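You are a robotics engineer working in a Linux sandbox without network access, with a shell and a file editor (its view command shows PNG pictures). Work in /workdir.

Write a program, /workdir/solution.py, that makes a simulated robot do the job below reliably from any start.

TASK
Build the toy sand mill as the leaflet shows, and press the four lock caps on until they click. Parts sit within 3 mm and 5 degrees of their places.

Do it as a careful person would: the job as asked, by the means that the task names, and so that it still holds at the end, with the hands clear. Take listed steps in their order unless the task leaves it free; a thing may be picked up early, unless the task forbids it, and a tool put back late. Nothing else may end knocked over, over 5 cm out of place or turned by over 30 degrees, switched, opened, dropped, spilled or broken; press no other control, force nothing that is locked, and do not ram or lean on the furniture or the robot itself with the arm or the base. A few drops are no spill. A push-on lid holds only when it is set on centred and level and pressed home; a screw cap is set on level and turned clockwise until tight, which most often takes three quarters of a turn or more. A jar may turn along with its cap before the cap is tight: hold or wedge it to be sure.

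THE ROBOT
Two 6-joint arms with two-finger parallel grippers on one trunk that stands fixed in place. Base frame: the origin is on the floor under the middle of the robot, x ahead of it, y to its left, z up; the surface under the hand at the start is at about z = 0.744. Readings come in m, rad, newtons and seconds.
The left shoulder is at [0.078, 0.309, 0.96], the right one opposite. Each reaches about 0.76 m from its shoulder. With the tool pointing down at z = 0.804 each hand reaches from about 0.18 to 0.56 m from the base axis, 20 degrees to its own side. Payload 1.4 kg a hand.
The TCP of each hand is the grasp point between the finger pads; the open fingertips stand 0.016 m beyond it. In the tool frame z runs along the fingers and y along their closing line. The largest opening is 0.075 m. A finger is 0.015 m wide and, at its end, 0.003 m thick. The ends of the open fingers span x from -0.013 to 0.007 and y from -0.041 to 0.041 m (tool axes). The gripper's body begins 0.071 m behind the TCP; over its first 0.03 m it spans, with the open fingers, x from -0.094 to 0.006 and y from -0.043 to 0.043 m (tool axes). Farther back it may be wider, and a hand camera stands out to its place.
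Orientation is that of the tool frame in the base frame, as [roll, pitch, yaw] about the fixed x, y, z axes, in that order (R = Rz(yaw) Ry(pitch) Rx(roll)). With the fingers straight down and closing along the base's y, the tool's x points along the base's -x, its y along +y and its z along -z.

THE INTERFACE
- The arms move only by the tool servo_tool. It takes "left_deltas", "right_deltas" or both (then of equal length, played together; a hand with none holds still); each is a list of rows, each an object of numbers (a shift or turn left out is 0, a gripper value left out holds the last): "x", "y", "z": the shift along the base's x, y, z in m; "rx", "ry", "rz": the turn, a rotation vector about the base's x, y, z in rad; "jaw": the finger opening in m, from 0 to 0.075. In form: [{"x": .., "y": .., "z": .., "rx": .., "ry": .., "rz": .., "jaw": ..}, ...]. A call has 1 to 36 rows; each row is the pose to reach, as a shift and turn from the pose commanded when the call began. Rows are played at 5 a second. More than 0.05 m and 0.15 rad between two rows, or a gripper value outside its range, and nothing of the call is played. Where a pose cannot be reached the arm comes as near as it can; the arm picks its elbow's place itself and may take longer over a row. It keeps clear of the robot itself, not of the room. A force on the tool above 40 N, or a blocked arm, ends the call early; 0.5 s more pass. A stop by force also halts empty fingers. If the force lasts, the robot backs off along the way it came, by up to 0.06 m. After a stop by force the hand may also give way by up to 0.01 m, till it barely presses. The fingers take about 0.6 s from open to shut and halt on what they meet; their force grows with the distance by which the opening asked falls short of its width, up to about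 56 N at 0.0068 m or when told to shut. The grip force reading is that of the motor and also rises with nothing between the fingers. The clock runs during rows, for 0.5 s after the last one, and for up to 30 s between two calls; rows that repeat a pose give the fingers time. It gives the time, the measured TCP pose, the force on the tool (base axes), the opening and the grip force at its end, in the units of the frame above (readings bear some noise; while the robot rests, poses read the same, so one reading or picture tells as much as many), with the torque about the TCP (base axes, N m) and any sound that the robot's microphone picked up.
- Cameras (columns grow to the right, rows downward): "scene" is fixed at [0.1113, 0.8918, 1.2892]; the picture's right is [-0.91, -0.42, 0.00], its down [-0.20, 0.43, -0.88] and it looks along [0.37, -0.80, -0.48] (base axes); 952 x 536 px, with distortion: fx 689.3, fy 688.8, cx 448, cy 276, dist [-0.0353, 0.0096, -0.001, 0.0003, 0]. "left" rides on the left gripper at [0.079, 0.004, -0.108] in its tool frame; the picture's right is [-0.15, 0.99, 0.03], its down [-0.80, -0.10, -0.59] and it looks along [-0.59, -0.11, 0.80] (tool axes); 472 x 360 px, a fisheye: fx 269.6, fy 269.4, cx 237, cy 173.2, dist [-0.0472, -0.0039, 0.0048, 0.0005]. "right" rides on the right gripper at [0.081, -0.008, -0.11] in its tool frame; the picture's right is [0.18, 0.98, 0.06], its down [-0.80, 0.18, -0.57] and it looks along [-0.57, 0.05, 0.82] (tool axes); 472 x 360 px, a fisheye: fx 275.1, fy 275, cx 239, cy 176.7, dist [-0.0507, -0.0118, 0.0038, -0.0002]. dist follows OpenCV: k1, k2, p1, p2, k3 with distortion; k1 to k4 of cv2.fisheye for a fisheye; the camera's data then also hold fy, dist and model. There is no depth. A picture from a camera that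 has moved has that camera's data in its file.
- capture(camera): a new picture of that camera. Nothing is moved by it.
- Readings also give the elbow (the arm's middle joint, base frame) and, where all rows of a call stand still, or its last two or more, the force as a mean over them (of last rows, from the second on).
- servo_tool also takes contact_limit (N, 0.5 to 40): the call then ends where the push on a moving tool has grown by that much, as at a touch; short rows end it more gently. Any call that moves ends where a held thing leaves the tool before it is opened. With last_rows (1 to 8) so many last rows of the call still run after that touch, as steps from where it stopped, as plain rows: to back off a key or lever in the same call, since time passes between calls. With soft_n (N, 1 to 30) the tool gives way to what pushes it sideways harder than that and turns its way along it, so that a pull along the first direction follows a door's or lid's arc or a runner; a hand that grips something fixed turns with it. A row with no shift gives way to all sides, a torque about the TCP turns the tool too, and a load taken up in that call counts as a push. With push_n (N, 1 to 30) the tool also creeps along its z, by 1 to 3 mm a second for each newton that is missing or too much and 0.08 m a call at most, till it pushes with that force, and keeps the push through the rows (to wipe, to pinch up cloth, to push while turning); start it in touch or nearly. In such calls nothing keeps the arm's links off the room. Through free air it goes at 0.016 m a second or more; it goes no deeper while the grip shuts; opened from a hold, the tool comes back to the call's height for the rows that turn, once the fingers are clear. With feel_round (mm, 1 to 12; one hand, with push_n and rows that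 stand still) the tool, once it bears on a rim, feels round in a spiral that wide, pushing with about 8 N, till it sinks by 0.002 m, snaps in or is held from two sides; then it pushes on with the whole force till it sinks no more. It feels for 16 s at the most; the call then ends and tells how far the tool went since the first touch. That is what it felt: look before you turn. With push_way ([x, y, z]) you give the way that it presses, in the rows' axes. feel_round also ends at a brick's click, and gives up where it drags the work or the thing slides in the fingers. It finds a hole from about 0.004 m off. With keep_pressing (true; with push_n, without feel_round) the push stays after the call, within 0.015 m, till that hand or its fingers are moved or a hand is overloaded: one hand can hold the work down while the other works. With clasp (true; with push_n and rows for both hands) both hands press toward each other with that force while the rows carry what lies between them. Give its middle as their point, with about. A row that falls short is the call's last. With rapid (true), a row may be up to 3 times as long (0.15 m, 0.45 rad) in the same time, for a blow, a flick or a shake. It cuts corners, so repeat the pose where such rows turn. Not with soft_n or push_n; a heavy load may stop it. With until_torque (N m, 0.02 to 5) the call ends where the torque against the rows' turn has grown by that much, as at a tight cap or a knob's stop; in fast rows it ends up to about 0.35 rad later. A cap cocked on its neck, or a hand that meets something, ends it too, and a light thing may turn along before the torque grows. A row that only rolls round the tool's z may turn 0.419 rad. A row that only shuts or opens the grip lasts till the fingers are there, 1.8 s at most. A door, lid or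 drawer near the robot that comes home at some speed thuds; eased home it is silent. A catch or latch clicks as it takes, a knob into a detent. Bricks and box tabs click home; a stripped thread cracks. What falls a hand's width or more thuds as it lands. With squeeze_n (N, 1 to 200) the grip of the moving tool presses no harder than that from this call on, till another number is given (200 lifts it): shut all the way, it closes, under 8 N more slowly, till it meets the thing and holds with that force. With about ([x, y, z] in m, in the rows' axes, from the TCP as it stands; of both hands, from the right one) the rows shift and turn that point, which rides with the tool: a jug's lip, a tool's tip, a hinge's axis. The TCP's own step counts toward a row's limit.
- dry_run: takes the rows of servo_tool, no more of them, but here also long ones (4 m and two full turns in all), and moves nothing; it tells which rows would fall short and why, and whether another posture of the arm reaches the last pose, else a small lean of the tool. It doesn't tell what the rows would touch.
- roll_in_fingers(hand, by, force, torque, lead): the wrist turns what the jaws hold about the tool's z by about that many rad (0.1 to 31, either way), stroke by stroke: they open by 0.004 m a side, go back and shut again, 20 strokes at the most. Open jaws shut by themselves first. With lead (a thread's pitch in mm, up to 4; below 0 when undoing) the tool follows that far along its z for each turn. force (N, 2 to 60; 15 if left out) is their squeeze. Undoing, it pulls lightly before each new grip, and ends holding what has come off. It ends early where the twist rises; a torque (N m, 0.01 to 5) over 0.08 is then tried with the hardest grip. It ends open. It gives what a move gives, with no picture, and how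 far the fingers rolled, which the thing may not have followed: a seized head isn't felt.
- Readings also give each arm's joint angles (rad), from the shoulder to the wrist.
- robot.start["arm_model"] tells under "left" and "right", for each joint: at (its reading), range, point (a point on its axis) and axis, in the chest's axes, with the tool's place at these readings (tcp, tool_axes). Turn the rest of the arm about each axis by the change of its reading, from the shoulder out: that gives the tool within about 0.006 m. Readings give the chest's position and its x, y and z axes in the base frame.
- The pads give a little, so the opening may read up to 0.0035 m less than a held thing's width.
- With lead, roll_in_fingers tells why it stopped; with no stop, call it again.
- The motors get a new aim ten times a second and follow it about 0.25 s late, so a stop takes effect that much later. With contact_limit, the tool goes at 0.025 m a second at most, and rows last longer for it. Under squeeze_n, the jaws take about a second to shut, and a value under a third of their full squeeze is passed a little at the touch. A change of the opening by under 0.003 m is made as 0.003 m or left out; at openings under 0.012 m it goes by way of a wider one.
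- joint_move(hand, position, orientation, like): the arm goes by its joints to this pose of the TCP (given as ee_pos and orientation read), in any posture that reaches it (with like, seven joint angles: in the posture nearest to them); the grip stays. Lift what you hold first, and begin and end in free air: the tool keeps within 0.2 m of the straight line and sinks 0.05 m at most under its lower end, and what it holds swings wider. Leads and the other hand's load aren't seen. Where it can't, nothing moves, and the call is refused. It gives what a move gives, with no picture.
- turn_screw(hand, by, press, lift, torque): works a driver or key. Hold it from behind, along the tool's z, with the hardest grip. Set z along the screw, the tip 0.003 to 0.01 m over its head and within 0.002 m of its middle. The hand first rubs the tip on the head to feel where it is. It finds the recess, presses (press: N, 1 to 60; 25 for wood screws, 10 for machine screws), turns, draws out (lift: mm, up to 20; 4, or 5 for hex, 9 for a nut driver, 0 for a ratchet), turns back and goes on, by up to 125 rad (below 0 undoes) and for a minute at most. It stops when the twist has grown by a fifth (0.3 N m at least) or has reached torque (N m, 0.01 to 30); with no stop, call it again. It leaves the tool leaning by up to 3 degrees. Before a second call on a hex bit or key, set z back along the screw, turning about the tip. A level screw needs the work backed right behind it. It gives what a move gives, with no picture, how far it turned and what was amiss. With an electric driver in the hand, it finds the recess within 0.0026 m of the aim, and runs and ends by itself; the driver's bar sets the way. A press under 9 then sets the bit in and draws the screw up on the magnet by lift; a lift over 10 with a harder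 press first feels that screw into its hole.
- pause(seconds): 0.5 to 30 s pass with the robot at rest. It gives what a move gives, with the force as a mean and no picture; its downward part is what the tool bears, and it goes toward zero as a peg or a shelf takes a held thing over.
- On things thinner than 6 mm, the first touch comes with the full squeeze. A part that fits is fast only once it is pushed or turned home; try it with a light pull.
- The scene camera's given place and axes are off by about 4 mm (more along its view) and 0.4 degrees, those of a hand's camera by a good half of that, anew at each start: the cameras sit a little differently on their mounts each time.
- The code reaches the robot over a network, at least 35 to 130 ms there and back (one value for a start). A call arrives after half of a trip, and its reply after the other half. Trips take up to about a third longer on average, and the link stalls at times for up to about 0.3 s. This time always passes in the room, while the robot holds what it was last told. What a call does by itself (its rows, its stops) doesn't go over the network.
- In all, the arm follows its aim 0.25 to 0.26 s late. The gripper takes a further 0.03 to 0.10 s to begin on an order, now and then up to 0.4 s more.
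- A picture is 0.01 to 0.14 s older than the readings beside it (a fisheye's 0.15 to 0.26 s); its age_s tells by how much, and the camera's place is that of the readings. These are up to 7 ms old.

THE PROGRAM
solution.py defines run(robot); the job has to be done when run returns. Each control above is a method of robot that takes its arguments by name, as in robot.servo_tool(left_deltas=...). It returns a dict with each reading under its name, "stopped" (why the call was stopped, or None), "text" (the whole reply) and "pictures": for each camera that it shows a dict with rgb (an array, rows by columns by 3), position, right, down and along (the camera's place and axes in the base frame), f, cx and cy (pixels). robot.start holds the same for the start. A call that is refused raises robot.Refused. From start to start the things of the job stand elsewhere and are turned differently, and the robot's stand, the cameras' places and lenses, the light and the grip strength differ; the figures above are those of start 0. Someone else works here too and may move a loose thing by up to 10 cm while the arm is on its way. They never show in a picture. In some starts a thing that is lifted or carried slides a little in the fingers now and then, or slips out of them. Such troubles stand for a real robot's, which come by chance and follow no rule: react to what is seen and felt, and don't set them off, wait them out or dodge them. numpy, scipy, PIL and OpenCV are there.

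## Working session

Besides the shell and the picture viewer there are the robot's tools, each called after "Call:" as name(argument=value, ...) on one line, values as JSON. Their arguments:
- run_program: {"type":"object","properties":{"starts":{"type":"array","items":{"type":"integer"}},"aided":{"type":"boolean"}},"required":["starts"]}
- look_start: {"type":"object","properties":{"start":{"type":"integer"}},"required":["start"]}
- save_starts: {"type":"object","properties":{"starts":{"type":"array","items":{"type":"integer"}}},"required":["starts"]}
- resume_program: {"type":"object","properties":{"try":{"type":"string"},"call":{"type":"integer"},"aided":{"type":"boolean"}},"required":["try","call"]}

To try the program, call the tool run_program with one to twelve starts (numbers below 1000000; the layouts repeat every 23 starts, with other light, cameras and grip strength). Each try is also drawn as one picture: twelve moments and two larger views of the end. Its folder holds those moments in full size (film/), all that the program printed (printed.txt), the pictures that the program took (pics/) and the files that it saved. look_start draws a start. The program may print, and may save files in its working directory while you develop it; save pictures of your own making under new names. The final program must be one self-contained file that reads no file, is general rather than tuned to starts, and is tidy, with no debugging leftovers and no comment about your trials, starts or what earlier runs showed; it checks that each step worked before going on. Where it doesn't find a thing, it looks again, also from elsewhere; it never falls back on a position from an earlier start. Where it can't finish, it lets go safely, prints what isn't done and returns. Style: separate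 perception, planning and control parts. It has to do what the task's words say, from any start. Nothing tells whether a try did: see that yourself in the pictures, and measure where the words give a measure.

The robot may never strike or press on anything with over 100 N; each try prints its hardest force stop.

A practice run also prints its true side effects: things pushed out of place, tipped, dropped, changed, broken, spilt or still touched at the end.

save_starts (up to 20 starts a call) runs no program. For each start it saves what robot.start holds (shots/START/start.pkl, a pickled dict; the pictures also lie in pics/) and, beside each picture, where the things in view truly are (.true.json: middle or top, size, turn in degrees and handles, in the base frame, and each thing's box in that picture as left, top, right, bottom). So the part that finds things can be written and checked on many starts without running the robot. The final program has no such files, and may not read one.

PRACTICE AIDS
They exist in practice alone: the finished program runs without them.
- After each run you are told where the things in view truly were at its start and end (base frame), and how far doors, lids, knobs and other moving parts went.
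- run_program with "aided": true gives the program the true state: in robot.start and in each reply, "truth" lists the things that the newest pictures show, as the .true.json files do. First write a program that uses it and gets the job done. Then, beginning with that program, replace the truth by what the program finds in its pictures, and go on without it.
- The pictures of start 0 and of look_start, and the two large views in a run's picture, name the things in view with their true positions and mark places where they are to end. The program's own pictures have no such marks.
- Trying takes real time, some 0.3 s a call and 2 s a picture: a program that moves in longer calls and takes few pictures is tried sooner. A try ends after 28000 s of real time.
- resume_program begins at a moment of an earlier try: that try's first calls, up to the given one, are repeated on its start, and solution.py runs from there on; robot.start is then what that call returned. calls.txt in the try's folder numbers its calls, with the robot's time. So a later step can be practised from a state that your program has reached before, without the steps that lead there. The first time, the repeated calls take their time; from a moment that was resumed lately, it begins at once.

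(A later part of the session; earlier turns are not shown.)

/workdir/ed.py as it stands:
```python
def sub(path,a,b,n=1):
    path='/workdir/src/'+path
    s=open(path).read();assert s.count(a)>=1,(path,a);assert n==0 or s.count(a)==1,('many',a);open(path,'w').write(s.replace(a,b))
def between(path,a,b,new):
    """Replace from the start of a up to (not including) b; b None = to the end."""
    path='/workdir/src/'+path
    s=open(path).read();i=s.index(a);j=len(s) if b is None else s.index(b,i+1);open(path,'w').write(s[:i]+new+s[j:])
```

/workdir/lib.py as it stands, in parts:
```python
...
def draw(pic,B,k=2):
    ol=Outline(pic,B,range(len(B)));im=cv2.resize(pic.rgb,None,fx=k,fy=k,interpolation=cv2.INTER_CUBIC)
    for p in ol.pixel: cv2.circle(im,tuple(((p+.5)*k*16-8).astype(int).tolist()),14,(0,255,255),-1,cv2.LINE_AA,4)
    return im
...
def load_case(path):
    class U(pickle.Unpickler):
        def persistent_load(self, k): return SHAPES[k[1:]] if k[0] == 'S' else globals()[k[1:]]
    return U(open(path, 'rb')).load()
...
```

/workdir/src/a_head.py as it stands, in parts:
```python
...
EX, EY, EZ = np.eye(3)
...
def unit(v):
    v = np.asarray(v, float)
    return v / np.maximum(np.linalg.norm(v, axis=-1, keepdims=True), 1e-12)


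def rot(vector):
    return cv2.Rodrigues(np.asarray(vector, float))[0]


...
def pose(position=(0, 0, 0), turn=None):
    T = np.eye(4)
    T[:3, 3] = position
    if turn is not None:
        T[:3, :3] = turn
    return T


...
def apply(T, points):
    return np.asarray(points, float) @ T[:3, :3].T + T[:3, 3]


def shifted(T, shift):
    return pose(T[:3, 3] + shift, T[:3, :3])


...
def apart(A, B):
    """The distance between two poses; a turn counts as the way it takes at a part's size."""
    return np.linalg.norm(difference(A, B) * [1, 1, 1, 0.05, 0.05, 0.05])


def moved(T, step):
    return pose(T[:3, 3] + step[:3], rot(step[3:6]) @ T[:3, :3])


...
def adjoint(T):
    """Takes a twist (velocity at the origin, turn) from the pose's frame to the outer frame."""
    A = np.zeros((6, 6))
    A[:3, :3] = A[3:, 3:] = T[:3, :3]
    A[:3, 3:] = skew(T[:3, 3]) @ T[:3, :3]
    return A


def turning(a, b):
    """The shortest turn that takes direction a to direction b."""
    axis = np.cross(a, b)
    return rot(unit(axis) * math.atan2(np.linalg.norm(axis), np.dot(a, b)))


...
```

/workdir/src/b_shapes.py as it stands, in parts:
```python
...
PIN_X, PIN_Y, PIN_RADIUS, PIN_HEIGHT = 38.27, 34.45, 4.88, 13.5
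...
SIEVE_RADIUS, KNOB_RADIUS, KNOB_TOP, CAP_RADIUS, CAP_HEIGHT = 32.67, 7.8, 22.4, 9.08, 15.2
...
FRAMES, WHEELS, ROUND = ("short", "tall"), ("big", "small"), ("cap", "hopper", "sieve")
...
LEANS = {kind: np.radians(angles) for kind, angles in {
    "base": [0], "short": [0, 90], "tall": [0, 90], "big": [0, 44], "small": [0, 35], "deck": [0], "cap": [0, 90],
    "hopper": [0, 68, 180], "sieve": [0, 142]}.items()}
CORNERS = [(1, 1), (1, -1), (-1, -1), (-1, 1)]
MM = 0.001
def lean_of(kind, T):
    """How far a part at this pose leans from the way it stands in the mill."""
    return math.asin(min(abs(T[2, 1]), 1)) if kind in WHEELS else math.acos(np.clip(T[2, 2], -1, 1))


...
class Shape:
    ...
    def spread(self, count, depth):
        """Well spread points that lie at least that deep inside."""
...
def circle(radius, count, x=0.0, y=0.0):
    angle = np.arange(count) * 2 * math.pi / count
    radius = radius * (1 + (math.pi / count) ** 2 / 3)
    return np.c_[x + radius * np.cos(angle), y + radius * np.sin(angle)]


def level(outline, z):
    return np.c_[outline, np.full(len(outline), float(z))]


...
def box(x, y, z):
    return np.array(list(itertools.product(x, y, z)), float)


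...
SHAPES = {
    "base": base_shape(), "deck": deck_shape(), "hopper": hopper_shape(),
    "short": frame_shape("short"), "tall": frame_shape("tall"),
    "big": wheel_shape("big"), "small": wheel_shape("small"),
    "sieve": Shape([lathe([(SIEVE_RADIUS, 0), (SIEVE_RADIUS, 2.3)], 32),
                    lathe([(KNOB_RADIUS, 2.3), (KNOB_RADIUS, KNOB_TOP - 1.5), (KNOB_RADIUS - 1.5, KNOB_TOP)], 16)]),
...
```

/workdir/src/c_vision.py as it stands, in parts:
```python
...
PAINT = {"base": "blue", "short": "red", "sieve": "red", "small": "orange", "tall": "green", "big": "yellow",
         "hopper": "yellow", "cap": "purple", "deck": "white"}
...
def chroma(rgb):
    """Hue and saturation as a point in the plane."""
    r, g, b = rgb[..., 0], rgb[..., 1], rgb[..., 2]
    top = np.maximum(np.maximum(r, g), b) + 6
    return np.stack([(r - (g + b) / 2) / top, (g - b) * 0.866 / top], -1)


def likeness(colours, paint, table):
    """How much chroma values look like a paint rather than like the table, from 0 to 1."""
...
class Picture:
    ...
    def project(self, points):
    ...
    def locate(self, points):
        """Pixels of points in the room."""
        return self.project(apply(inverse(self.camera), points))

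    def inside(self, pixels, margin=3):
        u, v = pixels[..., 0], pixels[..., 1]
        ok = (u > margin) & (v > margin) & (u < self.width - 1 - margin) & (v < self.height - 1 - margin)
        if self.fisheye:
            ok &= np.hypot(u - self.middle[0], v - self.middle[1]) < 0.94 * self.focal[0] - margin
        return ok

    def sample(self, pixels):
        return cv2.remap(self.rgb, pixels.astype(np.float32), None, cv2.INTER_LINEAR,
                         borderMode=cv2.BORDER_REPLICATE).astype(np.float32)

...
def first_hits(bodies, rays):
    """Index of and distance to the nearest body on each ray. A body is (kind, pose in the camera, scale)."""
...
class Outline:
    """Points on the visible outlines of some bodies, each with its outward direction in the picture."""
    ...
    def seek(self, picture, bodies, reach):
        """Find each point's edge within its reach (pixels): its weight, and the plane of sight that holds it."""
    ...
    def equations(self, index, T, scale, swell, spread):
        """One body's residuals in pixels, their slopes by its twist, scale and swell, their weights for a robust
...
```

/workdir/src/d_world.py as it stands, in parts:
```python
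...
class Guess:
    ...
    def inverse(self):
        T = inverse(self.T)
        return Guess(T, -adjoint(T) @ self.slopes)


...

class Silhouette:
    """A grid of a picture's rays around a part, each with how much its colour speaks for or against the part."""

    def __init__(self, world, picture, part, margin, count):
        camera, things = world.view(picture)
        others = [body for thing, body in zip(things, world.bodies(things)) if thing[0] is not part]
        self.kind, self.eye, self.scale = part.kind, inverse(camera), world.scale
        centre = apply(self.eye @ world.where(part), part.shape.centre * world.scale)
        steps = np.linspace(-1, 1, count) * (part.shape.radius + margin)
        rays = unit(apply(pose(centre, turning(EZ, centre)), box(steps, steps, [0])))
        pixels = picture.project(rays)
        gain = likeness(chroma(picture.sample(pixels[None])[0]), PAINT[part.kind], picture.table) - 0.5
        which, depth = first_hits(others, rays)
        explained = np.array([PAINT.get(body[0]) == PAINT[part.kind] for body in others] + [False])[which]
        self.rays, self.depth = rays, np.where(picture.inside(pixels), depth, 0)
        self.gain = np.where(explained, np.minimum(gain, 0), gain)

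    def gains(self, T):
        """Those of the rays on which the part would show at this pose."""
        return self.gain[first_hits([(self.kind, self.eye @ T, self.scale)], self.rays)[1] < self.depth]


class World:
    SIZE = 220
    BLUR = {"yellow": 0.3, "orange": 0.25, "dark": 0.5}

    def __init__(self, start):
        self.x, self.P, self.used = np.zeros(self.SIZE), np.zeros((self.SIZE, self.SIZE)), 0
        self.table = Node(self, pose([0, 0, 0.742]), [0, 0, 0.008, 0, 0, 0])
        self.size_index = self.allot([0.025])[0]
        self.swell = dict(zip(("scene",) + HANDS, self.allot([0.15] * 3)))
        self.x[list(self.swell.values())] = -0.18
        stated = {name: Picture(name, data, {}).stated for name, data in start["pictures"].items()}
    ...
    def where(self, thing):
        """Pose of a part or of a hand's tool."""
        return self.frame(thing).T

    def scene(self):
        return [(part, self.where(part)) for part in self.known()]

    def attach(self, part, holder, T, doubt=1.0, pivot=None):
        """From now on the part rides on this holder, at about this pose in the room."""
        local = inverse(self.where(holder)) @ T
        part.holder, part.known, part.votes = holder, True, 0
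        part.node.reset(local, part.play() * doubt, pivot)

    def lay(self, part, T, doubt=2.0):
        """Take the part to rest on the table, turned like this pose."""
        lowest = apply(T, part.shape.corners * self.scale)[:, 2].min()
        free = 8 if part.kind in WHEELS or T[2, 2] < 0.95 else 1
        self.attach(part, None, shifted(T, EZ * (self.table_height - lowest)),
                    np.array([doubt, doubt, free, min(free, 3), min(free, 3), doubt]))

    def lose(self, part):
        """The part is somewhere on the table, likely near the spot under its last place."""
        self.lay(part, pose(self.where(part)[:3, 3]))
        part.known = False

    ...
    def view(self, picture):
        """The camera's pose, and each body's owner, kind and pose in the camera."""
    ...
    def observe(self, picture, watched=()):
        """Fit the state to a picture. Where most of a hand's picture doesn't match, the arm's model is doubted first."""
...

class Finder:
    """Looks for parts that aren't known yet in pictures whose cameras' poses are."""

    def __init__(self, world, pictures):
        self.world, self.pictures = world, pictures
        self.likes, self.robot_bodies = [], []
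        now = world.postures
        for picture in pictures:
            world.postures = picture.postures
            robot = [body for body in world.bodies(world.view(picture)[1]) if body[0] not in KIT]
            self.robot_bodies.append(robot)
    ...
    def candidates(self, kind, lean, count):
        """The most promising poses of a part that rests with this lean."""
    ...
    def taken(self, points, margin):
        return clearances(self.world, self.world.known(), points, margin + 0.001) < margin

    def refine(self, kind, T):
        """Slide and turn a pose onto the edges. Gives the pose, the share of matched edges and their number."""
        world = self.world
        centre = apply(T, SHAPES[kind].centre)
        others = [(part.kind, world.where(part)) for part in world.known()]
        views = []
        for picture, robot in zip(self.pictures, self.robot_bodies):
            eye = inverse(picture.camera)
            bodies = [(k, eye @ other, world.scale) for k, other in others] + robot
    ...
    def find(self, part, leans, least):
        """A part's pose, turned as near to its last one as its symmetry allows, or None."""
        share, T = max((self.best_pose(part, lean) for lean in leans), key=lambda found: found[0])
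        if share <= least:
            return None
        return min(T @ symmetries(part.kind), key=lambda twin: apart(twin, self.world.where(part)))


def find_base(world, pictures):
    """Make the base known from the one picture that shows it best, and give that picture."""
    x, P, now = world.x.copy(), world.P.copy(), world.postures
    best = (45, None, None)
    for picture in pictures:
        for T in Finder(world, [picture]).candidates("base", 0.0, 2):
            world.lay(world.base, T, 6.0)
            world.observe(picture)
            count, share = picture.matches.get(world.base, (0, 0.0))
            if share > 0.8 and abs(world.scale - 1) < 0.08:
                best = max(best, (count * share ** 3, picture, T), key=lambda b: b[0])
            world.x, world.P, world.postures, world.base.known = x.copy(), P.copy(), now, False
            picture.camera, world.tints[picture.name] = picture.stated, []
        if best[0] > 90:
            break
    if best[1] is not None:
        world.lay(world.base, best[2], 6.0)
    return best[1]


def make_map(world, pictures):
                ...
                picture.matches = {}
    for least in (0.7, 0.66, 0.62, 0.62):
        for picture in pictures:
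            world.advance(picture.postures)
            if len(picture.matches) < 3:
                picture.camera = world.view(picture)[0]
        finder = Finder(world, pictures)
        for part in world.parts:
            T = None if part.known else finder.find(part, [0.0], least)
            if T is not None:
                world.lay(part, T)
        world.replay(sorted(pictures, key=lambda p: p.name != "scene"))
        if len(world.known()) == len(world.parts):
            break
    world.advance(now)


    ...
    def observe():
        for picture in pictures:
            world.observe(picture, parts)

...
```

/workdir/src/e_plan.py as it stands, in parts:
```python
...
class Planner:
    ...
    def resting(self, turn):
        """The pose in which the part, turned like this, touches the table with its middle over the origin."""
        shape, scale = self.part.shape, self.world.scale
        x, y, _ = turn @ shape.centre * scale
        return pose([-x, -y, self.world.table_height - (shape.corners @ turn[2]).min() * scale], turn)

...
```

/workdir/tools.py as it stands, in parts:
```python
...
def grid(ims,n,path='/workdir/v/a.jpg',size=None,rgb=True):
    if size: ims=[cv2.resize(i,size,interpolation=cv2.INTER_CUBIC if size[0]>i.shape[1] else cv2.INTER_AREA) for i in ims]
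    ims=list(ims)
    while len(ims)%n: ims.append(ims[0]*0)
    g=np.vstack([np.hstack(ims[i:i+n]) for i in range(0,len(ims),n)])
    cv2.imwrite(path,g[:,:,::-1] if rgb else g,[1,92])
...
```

View /workdir/v/a.jpg

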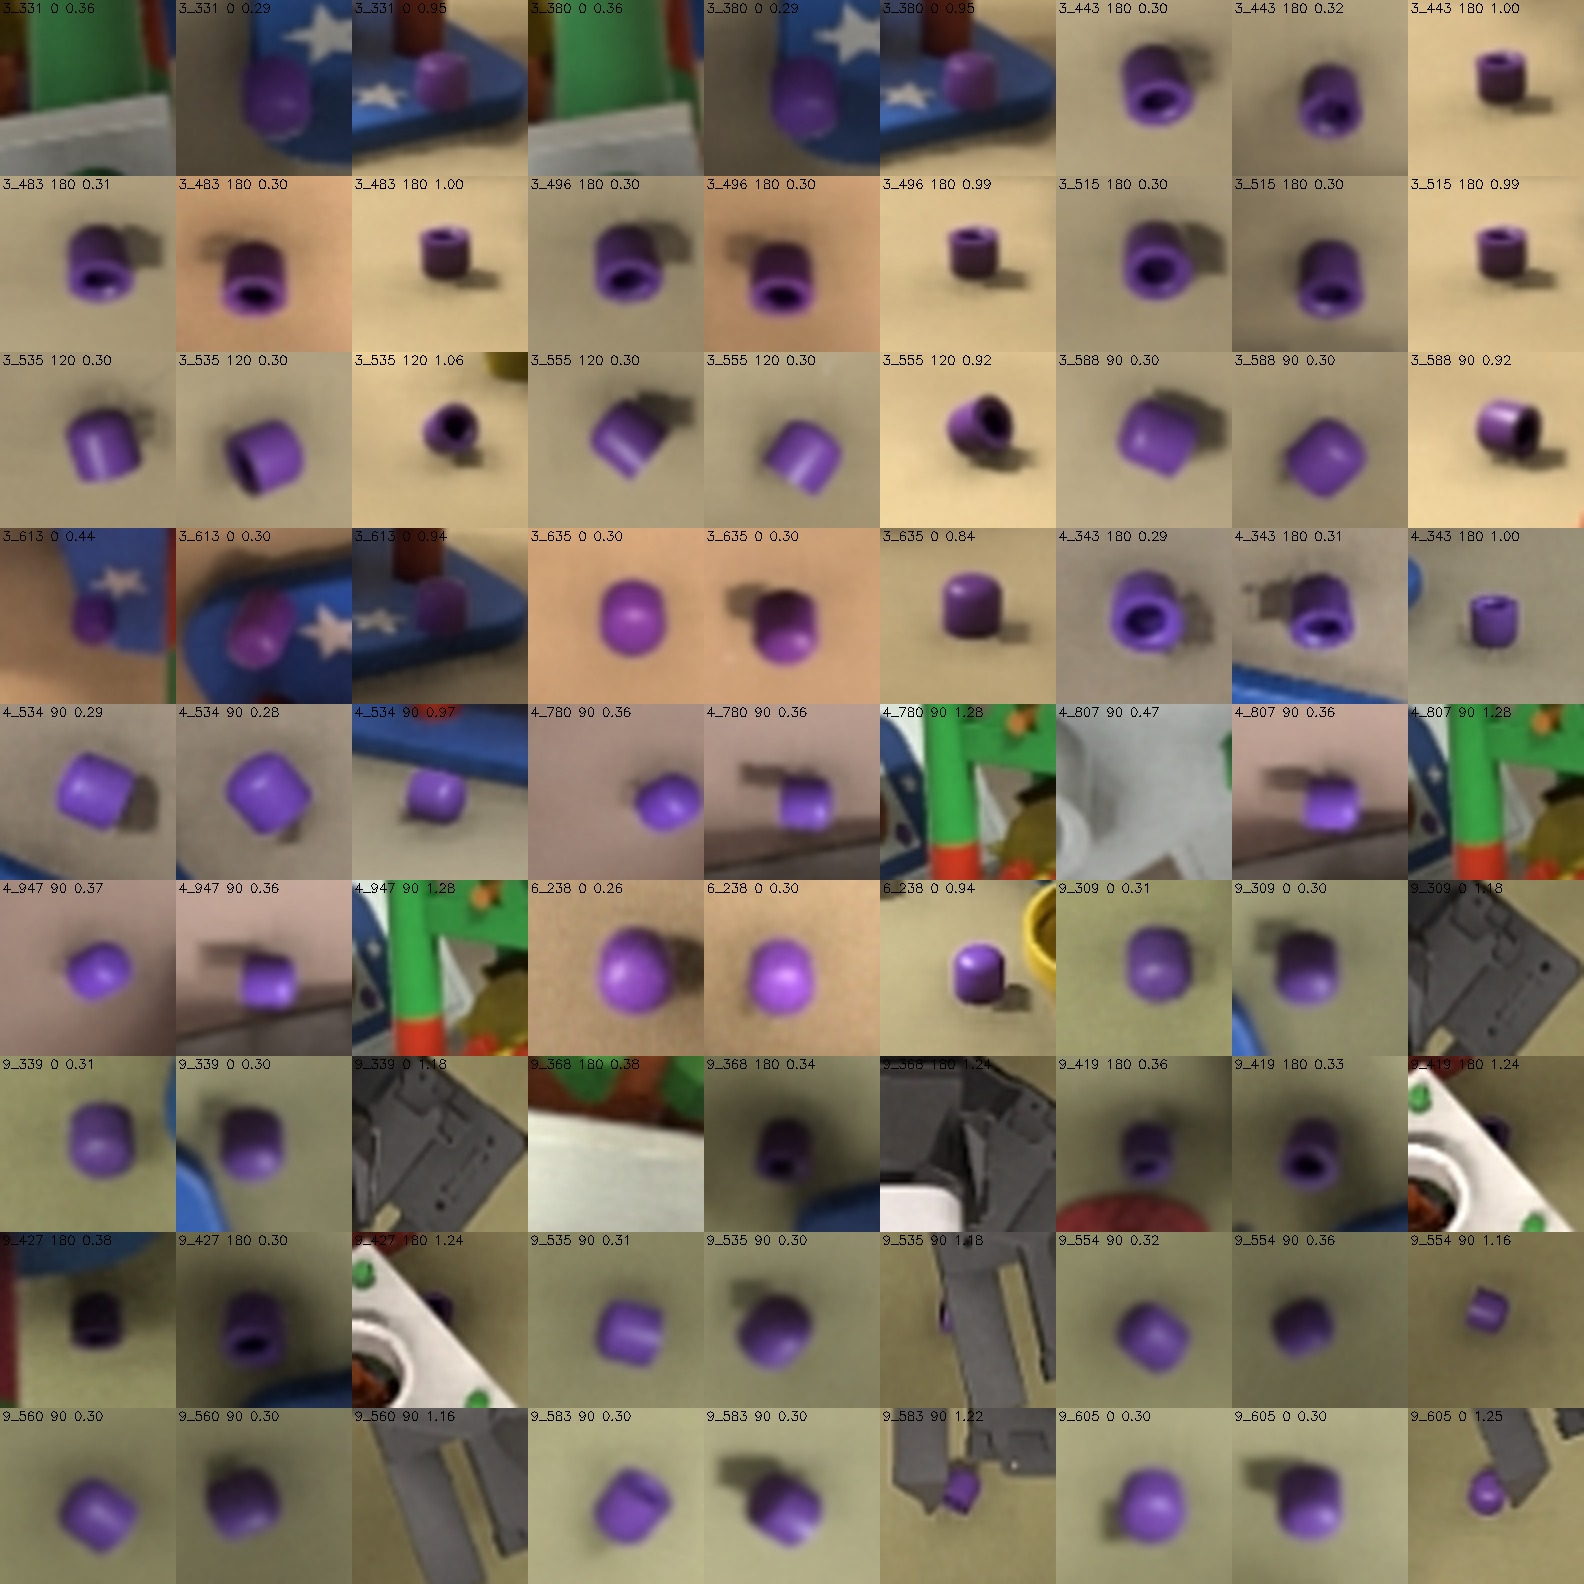

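```bash
cd /workdir && cat > p.py <<'EOF'
from ed import *
sub('b_shapes.py','''"deck": [0], "cap": [0, 90],
    "hopper"''','''"deck": [0],
    "cap": [0, 90, 120, 180], "hopper"''')
between('d_world.py','class Silhouette:','class World:','''class Silhouette:
    """A grid of a picture's rays around a part, each with how much its colour speaks for or against the part."""

    def __init__(self, world, picture, part, margin, count):
        camera, things = world.view(picture)
        others = [body for thing, body in zip(things, world.bodies(things)) if thing[0] is not part]
        self.kind, self.eye, self.scale, self.count = part.kind, inverse(camera), world.scale, count
        centre = apply(self.eye, world.middle(part))
        self.steps = np.linspace(-1, 1, count) * (part.shape.radius + margin) / np.linalg.norm(centre)
        self.facing = pose(turn=turning(centre, EZ))
        rays = unit(box(self.steps, self.steps, [1])) @ self.facing[:3, :3]
        pixels = picture.project(rays)
        gain = likeness(chroma(picture.sample(pixels[None])[0]), PAINT[part.kind], picture.table) - 0.5
        which, depth = first_hits(others, rays)
        explained = np.array([PAINT.get(body[0]) == PAINT[part.kind] for body in others] + [False])[which]
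        self.rays, self.depth = rays, np.where(picture.inside(pixels), depth, 0)
        self.gain = np.where(explained, np.minimum(gain, 0), gain)

    def gains(self, T):
        """Those of the rays on which the part would show at this pose."""
        return self.gain[first_hits([(self.kind, self.eye @ T, self.scale)], self.rays)[1] < self.depth]

    def votes(self, points):
        """The gains of the rays through points in the room, or zero where these don't show."""
        points = apply(self.facing @ self.eye, points)
        cells = (points[:, :2] / np.maximum(points[:, 2:], 1e-3) - self.steps[0]) / (self.steps[1] - self.steps[0])
        within = np.clip(cells, 0, self.count - 1)
        index = np.rint(within).astype(int) @ [self.count, 1]
        return self.gain[index] * (within == cells).all(1) * (np.linalg.norm(points, axis=1) < self.depth[index])


''')
sub('d_world.py','''    def scene(self):
''','''    def middle(self, part):
        return apply(self.where(part), part.shape.centre * self.scale)

    def scene(self):
''')
sub('d_world.py','''class Finder:
    """Looks for parts that aren't known yet in pictures whose cameras' poses are."""
''','''Match = collections.namedtuple("Match", "grade share T")


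class Finder:
    """Looks for parts that aren't known yet in pictures whose cameras' poses are."""

    ON_TABLE, ANYHOW = [0, 1, 5], [0, 1, 2, 3, 4, 5]
''')
between('d_world.py','    def refine(self, kind, T):','def find_base','''    def views(self, kind, T):
        """The pictures that show most of a part at this pose, each with its view of the room and the other bodies."""
        scale, views = self.world.scale, []
        for picture, robot in zip(self.pictures, self.robot_bodies):
            if picture.inside(picture.locate(apply(T, [SHAPES[kind].centre])))[0]:
                eye = inverse(picture.camera)
                others = [(part.kind, eye @ place, scale) for part, place in self.scene] + robot
                views.append((len(Outline(picture, [(kind, eye @ T, scale)] + others, [0]).body), picture, eye, others))
        return [view[1:] for view in sorted(views, key=lambda view: -view[0])[:4] if view[0] >= 8]

    def refine(self, kind, T, freedom):
        """Move a pose onto the edges, which may lie a little aside in each picture as a whole. Its share of matched
        edges tells whether there is such a part; the finer grade tells similar poses apart."""
        scale, views = self.world.scale, self.views(kind, T)
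        for reach in (9.0, 5.0, 3.0, 3.0):
            H, g, matched, exact = np.diag([1e3] * 3 + [5.0] * 3)[freedom][:, freedom], 0, [], []
            for picture, eye, others in views:
                bodies = [(kind, eye @ T, scale)] + others
                outline = Outline(picture, bodies, [0])
                outline.seek(picture, bodies, reach)
                residual, slopes, weight, good = outline.equations(0, eye @ T, scale, -0.18, reach / 3.6)
                slopes = slopes[:, :6] @ adjoint(eye @ pose(T[:3, 3]))[:, freedom]
                aside, rest = np.c_[outline.normal, np.full(len(good), 0.3)], np.c_[slopes, residual]
                rest -= aside @ np.linalg.solve(aside.T * weight @ aside + 2 * np.eye(3), aside.T * weight @ rest)
                H, g = H + slopes.T * weight @ rest[:, :-1], g + slopes.T * weight @ rest[:, -1]
                matched.append(good)
                exact += list(outline.weight / (1 + (rest[:, -1] / (0.5 + outline.vague)) ** 2))
            shares = sorted(good.sum() / max(len(good), 1) for good in matched)
            if sum(shares) <= 0.3 * len(shares):
                return None
            T = moved(T, -np.linalg.solve(H, g) @ np.eye(6)[freedom])
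        probes = apply(T, SHAPES[kind].spread(28, 0.002) * scale)
        buried = self.taken(probes, -0.001) | (probes[:, 2] < self.world.table_height - 0.002)
        if sum(map(np.sum, matched)) < 18 or buried.mean() > 0.05:
            return None
        hole = sum(hole_evidence(picture, T) for picture, _, _ in views) if kind == "cap" else 0.0
        return Match(np.mean(exact) + 0.1 * hole, np.mean(shares[len(shares) // 3:]), T)

    def resting_matches(self, part, lean, enough):
        """Matches of a part that rests on the table with this lean, until one has a large enough share."""
        matches = []

        def try_out(poses):
            for T in poses:
                if all(match.share <= enough for match in matches):
                    matches.extend(filter(None, [self.refine(part.kind, T, self.ON_TABLE)]))

        last = self.world.resting(part, self.world.where(part))
        try_out(self.candidates(part.kind, lean, 5) + [last] * int(abs(lean_of(part.kind, last) - lean) < 0.03))
        T = best_pose(matches, 0.4)
        if T is not None and (part.kind not in ROUND or abs(T[2, 2]) < 0.99):
            centre = apply(T, part.shape.centre * self.world.scale)
            yaws = np.radians(np.arange(22.5, 180 if T[2, 2] > 0.99 else 360, 22.5))
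            try_out(pose(centre, rot(EZ * yaw)) @ shifted(T, -centre) for yaw in yaws)
        return matches

    def tumbled_matches(self, part, silhouettes):
        """Matches of a part that may lean or lie on others. They have to be clearly better than resting ones."""
        flip = pose(part.shape.centre, rot(EX * math.pi)) @ pose(-part.shape.centre)
        matches = [self.refine(part.kind, T @ turn, self.ANYHOW)
                   for T in tumbled_poses(self.world, part, silhouettes) for turn in (np.eye(4), flip)]
        return [match._replace(grade=match.grade - 0.06) for match in matches if match]


def best_pose(matches, least_share):
    matches = [match for match in matches if match.share > least_share]
    return max(matches, key=lambda match: match.grade).T if matches else None


def hole_evidence(picture, T):
    """From -0.5 to 1: whether the hole of a cap at this pose shows darker than the rim on all sides of it."""
    if unit(apply(inverse(T), picture.camera[:3, 3]))[2] > -0.3:
        return 0.0
    rings = [picture.locate(apply(T, level(circle(radius * MM, 8), 0))) for radius in (0.5 * PIN_RADIUS, CAP_RADIUS - 2)]
    hole, rim = np.log(picture.sample(np.array(rings)).max(2) + 8)
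    return np.clip(2 * (np.median(rim) - np.median(hole)) - 0.5, -0.5, 1)


def tumbled_poses(world, part, silhouettes):
    """Poses, turned any way, in which a part covers its colour best: the survivors of rounds of random changes."""
    rng, shape, table = np.random.default_rng(0), part.shape, world.table_height
    probes = (shape.spread(32, 0.0015) - shape.centre) * world.scale
    votes = lambda points: sum(silhouette.votes(points) for silhouette in silhouettes) - 2.0 * (points[:, 2] < table)
    spots = world.middle(part) * [1, 1, 0] + rng.uniform([-0.13, -0.13, table], [0.13, 0.13, table + 0.24], (200000, 3))
    spots = spots[np.argsort(spots[:, 2] - votes(spots))[:200]]
    turns = Rotation.from_quat(rng.normal(size=(4000, 4))).as_matrix()
    centres = rng.choice(spots, len(turns)) - np.einsum("nij,nj->ni", turns, rng.choice(probes, len(turns)))
    for survivors in np.geomspace(2000, 12, 16).astype(int):
        brood = max(4000 // len(turns), 2)
        steps = rng.normal(size=(len(turns), brood, 6)) * rng.uniform(0.1, 1, (len(turns), brood, 1)) ** 2
        steps[:, 0] = 0
        centres = centres[:, None] + 0.15 * shape.radius * steps[..., :3]
        turns = Rotation.from_rotvec(0.3 * steps[..., 3:].reshape(-1, 3)).as_matrix().reshape(-1, brood, 3, 3) @ turns[:, None]
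        points = centres[:, :, None] + probes @ turns.swapaxes(2, 3)
        score = votes(points.reshape(-1, 3)).reshape(points.shape[:3]).mean(2)
        best = np.argsort(-score.max(1))[:survivors]
        centres, turns = (family[best, score[best].argmax(1)] for family in (centres, turns))
    return [pose(centre, turn) @ pose(-shape.centre * world.scale) for centre, turn in zip(centres, turns)]


''')
sub('d_world.py','''others = [(part.kind, eye @ place, scale) for part, place in self.scene] + robot''','''others = [(part.kind, eye @ place, scale) for part, place in scene] + robot''')
sub('d_world.py','scale, views = self.world.scale, []','scale, scene, views = self.world.scale, self.world.scene(), []')
sub('d_world.py','''            T = None if part.known else finder.find(part, [0.0], least)
''','''            enough = 1.0 if part.kind == "deck" else 0.9
            T = None if part.known else best_pose(finder.resting_matches(part, 0.0, enough), least)
''')
between('d_world.py','    def lay(self, part','    def lose(self','''    def resting(self, part, T):
        """This pose, lowered or raised until the part touches the table."""
        return shifted(T, EZ * (self.table_height - apply(T, part.shape.corners * self.scale)[:, 2].min()))

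    def lay(self, part, T, doubt=2.0):
        """Take the part to rest on the table, turned like this pose."""
        free = 8 if part.kind in WHEELS or T[2, 2] < 0.95 else 1
        self.attach(part, None, self.resting(part, T), np.array([doubt, doubt, free, min(free, 3), min(free, 3), doubt]))

''')
EOF
python3 p.py && cat > t61.py <<'EOF'
from lib import *
ims=[]
for f in sys.argv[2:]:
    w,part,pics,t=load_case(f);t0=time.time()
    if t and np.linalg.norm((w.middle(part)-t['centre'])[:2])>0.1:
        # the spot that was looked at
        a=pics[0].camera;d=a[:3,:3]@pics[0].rays([[236,150]])[0];sp=a[:3,3]+d*(w.table_height-a[2,3])/d[2]
        w.lay(part,pose(sp));part.known=False
    sil=[]
    for p in pics:
        w.observe(p);sil.append(Silhouette(w,p,part,0.12,170))
    F=Finder(w,pics)
    rest=[m for lean in LEANS[part.kind] for m in F.resting_matches(part,lean,1.0)];t1=time.time()
    free=F.tumbled_matches(part,sil);t2=time.time()
    def s(m): return '%.2f/%.2f l%3.0f'%(m.grade,m.share,np.degrees(lean_of(part.kind,m.T)))
    top=lambda ms:max([m for m in ms if m.share>0.62],key=lambda m:m.grade,default=None)
    r,fr,b=top(rest),top(free),top(rest+free)
    ax=1 if part.kind in WHEELS else 2
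    dif=lambda m:(abs(m.T[:3,ax]@b.T[:3,ax]) if ax==1 else m.T[:3,ax]@b.T[:3,ax])<0.9
    sec=b and top([m for m in rest+free if dif(m)])
    c=apply(b.T,part.shape.centre*w.scale) if b else np.array(t['centre']) if t else w.middle(part)
    print('%-26s truth %4s | rest %-14s | free %-14s | other %-14s | %s err %s  %.0f+%.0fs'%(f[3:-4],t and t['tilt'],r and s(r),fr and s(fr),sec and s(sec),'FREE' if b and b is fr else '    ',t and b and ((c-t['centre'])*1000).round(),t1-t0,t2-t1),flush=True)
    for p in (pics[0],pics[2]):
        k=4 if part.kind=='cap' else 1.3
        im=draw(p,[(part.kind,inverse(p.camera)@b.T,w.scale)] if b else [],k)
        im=cv2.getRectSubPix(im,(196,196),tuple(map(float,k*np.clip(p.locate(c[None])[0],0,[p.width-1,p.height-1]))))
        cv2.putText(im,f[3:-4].replace('_start','s'),(2,12),0,.42,(0,0,0),1);ims.append(im)
grid(ims,8,'/workdir/v/%s.jpg'%sys.argv[1])
EOF
(timeout 560 python3 t61.py a cs/cap* > o1 2>&1 &) ; timeout 560 python3 t61.py b $(ls cs/* | grep -v cap_) > o2 2>&1; sleep 20; cat o1 o2
```

```text
cap_014_start28_434        truth    0 | rest 0.93/1.00 l  0 | free 0.88/1.00 l  1 | other 0.63/1.00 l179 |      err [7. 2. 7.]  2+2s
cap_014_start38_297        truth    0 | rest 0.94/1.00 l  0 | free 0.89/1.00 l  0 | other 0.75/1.00 l 81 |      err [ 0. -6.  3.]  2+1s
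cap_014_start57_385        truth None | rest None           | free None           | other None           |      err None  1+1s
cap_014_start57_433        truth None | rest None           | free None           | other None           |      err None  1+1s
cap_015_start28_277        truth    0 | rest 0.91/1.00 l  0 | free 0.86/1.00 l  2 | other 0.68/1.00 l 94 |      err [7. 1. 6.]  2+1s
cap_016_start3_331         truth    0 | rest None           | free 0.70/1.00 l 10 | other 0.54/1.00 l172 | FREE err [2. 4. 4.]  1+1s
cap_016_start3_380         truth    0 | rest None           | free 0.72/1.00 l  9 | other 0.55/1.00 l171 | FREE err [2. 4. 4.]  1+1s
cap_016_start3_443         truth  180 | rest 0.81/0.84 l180 | free 0.84/0.84 l178 | other 0.60/0.84 l  4 | FREE err [3. 3. 3.]  2+1s
cap_016_start3_483         truth  180 | rest 0.87/0.84 l180 | free 0.86/0.84 l179 | other 0.58/0.84 l  6 |      err [3. 3. 3.]  2+1s
cap_016_start3_496         truth  180 | rest 0.91/0.84 l180 | free 0.47/0.80 l 74 | other 0.57/0.83 l 90 |      err [3. 3. 3.]  2+1s
cap_016_start3_515         truth  180 | rest 0.87/0.84 l180 | free 0.49/0.87 l 83 | other 0.53/0.83 l 90 |      err [3. 3. 3.]  2+1s
cap_016_start3_535         truth  120 | rest 1.14/1.00 l120 | free 1.10/1.00 l119 | other 0.72/1.00 l 62 |      err [4. 2. 5.]  2+1s
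cap_016_start3_555         truth  120 | rest 0.99/1.00 l120 | free 0.94/1.00 l120 | other 0.66/1.00 l 90 |      err [4. 3. 5.]  2+1s
cap_016_start3_588         truth   90 | rest 1.08/1.00 l 90 | free 0.78/1.00 l 84 | other 0.75/1.00 l 90 |      err [4. 2. 5.]  2+1s
cap_016_start3_613         truth    0 | rest 1.18/1.00 l 90 | free 0.73/0.96 l  8 | other 0.74/1.00 l 90 |      err [-195.   15.   -6.]  2+1s
cap_016_start3_635         truth    0 | rest 0.92/1.00 l  0 | free 0.70/0.96 l  6 | other 0.59/1.00 l180 |      err [3. 4. 4.]  2+1s
cap_016_start4_343         truth  180 | rest 0.91/1.00 l180 | free 0.60/1.00 l 95 | other 0.65/0.98 l  0 |      err [ 1.  0. -1.]  2+2s
cap_016_start4_534         truth   90 | rest 0.85/1.00 l 90 | free 0.86/1.00 l 86 | other 0.65/1.00 l 90 | FREE err [ 1. -0. -0.]  2+2s
cap_016_start4_713         truth   90 | rest 0.77/1.00 l120 | free None           | other 0.73/1.00 l120 |      err [-299. -322.    2.]  1+1s
cap_016_start4_721         truth   90 | rest None           | free None           | other None           |      err None  2+1s
cap_016_start4_770         truth   90 | rest 0.75/1.00 l120 | free 0.67/1.00 l 95 | other 0.72/1.00 l120 |      err [-300. -322.    2.]  2+1s
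cap_016_start4_780         truth   90 | rest 0.75/1.00 l120 | free None           | other 0.73/1.00 l120 |      err [-299. -322.    3.]  2+1s
cap_016_start4_807         truth   90 | rest None           | free None           | other None           |      err None  1+1s
cap_016_start4_947         truth   90 | rest 0.82/1.00 l 90 | free 0.74/1.00 l 99 | other 0.72/1.00 l 90 |      err [-0.  4.  3.]  2+1s
cap_016_start6_238         truth    0 | rest 0.87/1.00 l  0 | free 0.83/1.00 l  2 | other 0.61/1.00 l178 |      err [ 4. -3.  2.]  2+2s
cap_016_start9_309         truth    0 | rest 0.88/1.00 l  0 | free 0.83/1.00 l  1 | other 0.65/1.00 l179 |      err [4. 1. 2.]  2+1s
cap_016_start9_339         truth    0 | rest 0.91/1.00 l  0 | free 0.86/1.00 l  1 | other 0.71/1.00 l 86 |      err [4. 1. 2.]  2+1s
cap_016_start9_368         truth  180 | rest None           | free None           | other None           |      err None  1+1s
cap_016_start9_419         truth  180 | rest 0.79/1.00 l180 | free 0.63/1.00 l173 | other 0.59/1.00 l 90 |      err [3. 2. 2.]  2+1s
cap_016_start9_427         truth  180 | rest 0.95/1.00 l180 | free 0.62/1.00 l169 | other 0.69/0.97 l 90 |      err [3. 2. 2.]  2+1s
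cap_016_start9_535         truth   90 | rest 0.86/1.00 l 90 | free 0.83/1.00 l 89 | other 0.81/1.00 l 90 |      err [4. 2. 4.]  2+1s
cap_016_start9_554         truth   90 | rest 0.88/1.00 l 90 | free 0.87/1.00 l 84 | other 0.77/1.00 l 90 |      err [4. 2. 4.]  2+1s
cap_016_start9_560         truth   90 | rest 0.91/1.00 l 90 | free 0.85/1.00 l 87 | other 0.76/1.00 l 90 |      err [5. 1. 4.]  2+1s
cap_016_start9_583         truth   90 | rest 0.82/1.00 l 90 | free 0.80/1.00 l 87 | other 0.77/1.00 l 90 |      err [3. 4. 5.]  2+1s
cap_016_start9_605         truth    0 | rest 0.90/1.00 l  0 | free 0.84/1.00 l  3 | other 0.68/1.00 l178 |      err [4. 2. 3.]  2+1s
big_014_start28_129        truth    0 | rest 0.66/0.96 l  0 | free 0.57/0.91 l  0 | other None           |      err [7. 2. 6.]  3+2s
big_014_start28_135        truth    0 | rest 0.63/0.96 l  0 | free 0.57/0.95 l  0 | other None           |      err [7. 2. 6.]  3+2s
big_014_start34_129        truth    0 | rest 0.69/0.96 l  0 | free 0.64/0.96 l  0 | other None           |      err [ 2. -0.  4.]  3+2s
big_015_start54_123        truth    0 | rest 0.63/0.87 l  0 | free 0.37/0.80 l  6 | other None           |      err [-0. -2.  3.]  3+2s
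big_015_start54_129        truth    0 | rest 0.63/0.88 l  0 | free 0.56/0.88 l  0 | other None           |      err [ 0. -3.  3.]  3+2s
big_016_start1_156         truth  104 | rest None           | free None           | other None           |      err None  1+3s
big_016_start1_205         truth  104 | rest None           | free 0.53/0.94 l 11 | other None           | FREE err [ 1. -1.  1.]  1+3s
big_016_start6_95          truth    0 | rest 0.58/0.89 l  0 | free 0.52/0.90 l  1 | other 0.18/0.67 l  0 |      err [ 4. -4.  1.]  3+2s
deck_016_start9_262        truth    0 | rest 0.85/1.00 l  0 | free 0.94/1.00 l 59 | other 0.85/1.00 l  0 | FREE err [109. 144. 105.]  1+1s
hopper_015_start54_435     truth   68 | rest 0.69/0.97 l 68 | free None           | other None           |      err [ 0. -4.  4.]  2+1s
hopper_015_start54_441     truth   68 | rest 0.64/0.94 l 68 | free 0.61/0.97 l 68 | other None           |      err [ 1. -3.  4.]  2+2s
hopper_015_start54_464     truth    0 | rest 0.65/0.95 l  0 | free 0.63/0.98 l  0 | other None           |      err [ 1. -4.  3.]  3+2s
short_014_start28_50       truth   90 | rest 0.79/0.95 l 90 | free 0.73/0.95 l 90 | other None           |      err [ 5. -2.  5.]  2+2s
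short_016_start0_123       truth   90 | rest None           | free 0.74/0.98 l 90 | other None           | FREE err [-0. -3.  2.]  1+2s
short_016_start0_73        truth   90 | rest None           | free 0.78/1.00 l 90 | other None           | FREE err [ 0. -3.  1.]  1+2s
short_016_start1_74        truth   90 | rest 0.78/0.97 l 90 | free 0.72/0.96 l 90 | other 0.35/0.78 l 90 |      err [ 1. -2.  2.]  2+2s
short_016_start2_120       truth   90 | rest None           | free 0.72/0.94 l 90 | other None           | FREE err [-3. -1.  2.]  2+2s
short_016_start2_69        truth   90 | rest None           | free 0.69/0.94 l 90 | other None           | FREE err [-3. -1.  2.]  2+2s
short_016_start7_79        truth   90 | rest 0.76/0.96 l 90 | free 0.72/0.95 l 91 | other 0.35/0.76 l 90 |      err [ 1.  2. -1.]  2+2s
short_016_start7_85        truth   90 | rest 0.76/0.96 l 90 | free 0.72/0.96 l 90 | other 0.34/0.69 l 90 |      err [ 1.  2. -1.]  2+2s
short_016_start7_92        truth   90 | rest 0.78/0.96 l 90 | free 0.73/0.96 l 90 | other 0.35/0.71 l 90 |      err [ 1.  2. -1.]  2+2s
small_015_start28_215      truth   45 | rest 0.65/0.94 l  0 | free 0.61/0.96 l  0 | other None           |      err [7. 0. 6.]  3+2s
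small_015_start34_225      truth    0 | rest 0.69/0.97 l  0 | free 0.64/0.98 l  0 | other 0.26/0.68 l  0 |      err [5. 0. 3.]  3+2s
small_015_start34_234      truth    0 | rest 0.67/0.94 l  0 | free 0.17/0.67 l  1 | other 0.22/0.71 l  0 |      err [4. 0. 3.]  3+2s
small_015_start34_240      truth    0 | rest 0.66/0.94 l  0 | free 0.15/0.73 l 47 | other 0.23/0.72 l  0 |      err [4. 0. 3.]  3+2s
small_015_start80_237      truth    0 | rest 0.64/0.93 l  0 | free 0.61/0.95 l  0 | other 0.26/0.74 l  0 |      err [-2.  4.  5.]  2+2s
small_016_start3_170       truth  125 | rest 0.51/0.86 l 35 | free None           | other None           |      err [2. 4. 3.]  3+1s
small_016_start3_177       truth  125 | rest 0.57/0.87 l 35 | free 0.58/0.91 l 37 | other None           | FREE err [2. 4. 3.]  2+2s
small_016_start4_180       truth  135 | rest 0.74/0.98 l  0 | free None           | other 0.29/0.67 l  0 |      err [ 0.  0. -2.]  2+1s
small_016_start4_186       truth  135 | rest 0.73/0.98 l  0 | free 0.68/0.97 l  0 | other None           |      err [ 0.  0. -2.]  3+2s
tall_016_start9_144        truth   90 | rest 0.74/0.95 l 90 | free 0.67/0.95 l 90 | other 0.47/0.70 l 90 |      err [1. 1. 2.]  2+2s
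```

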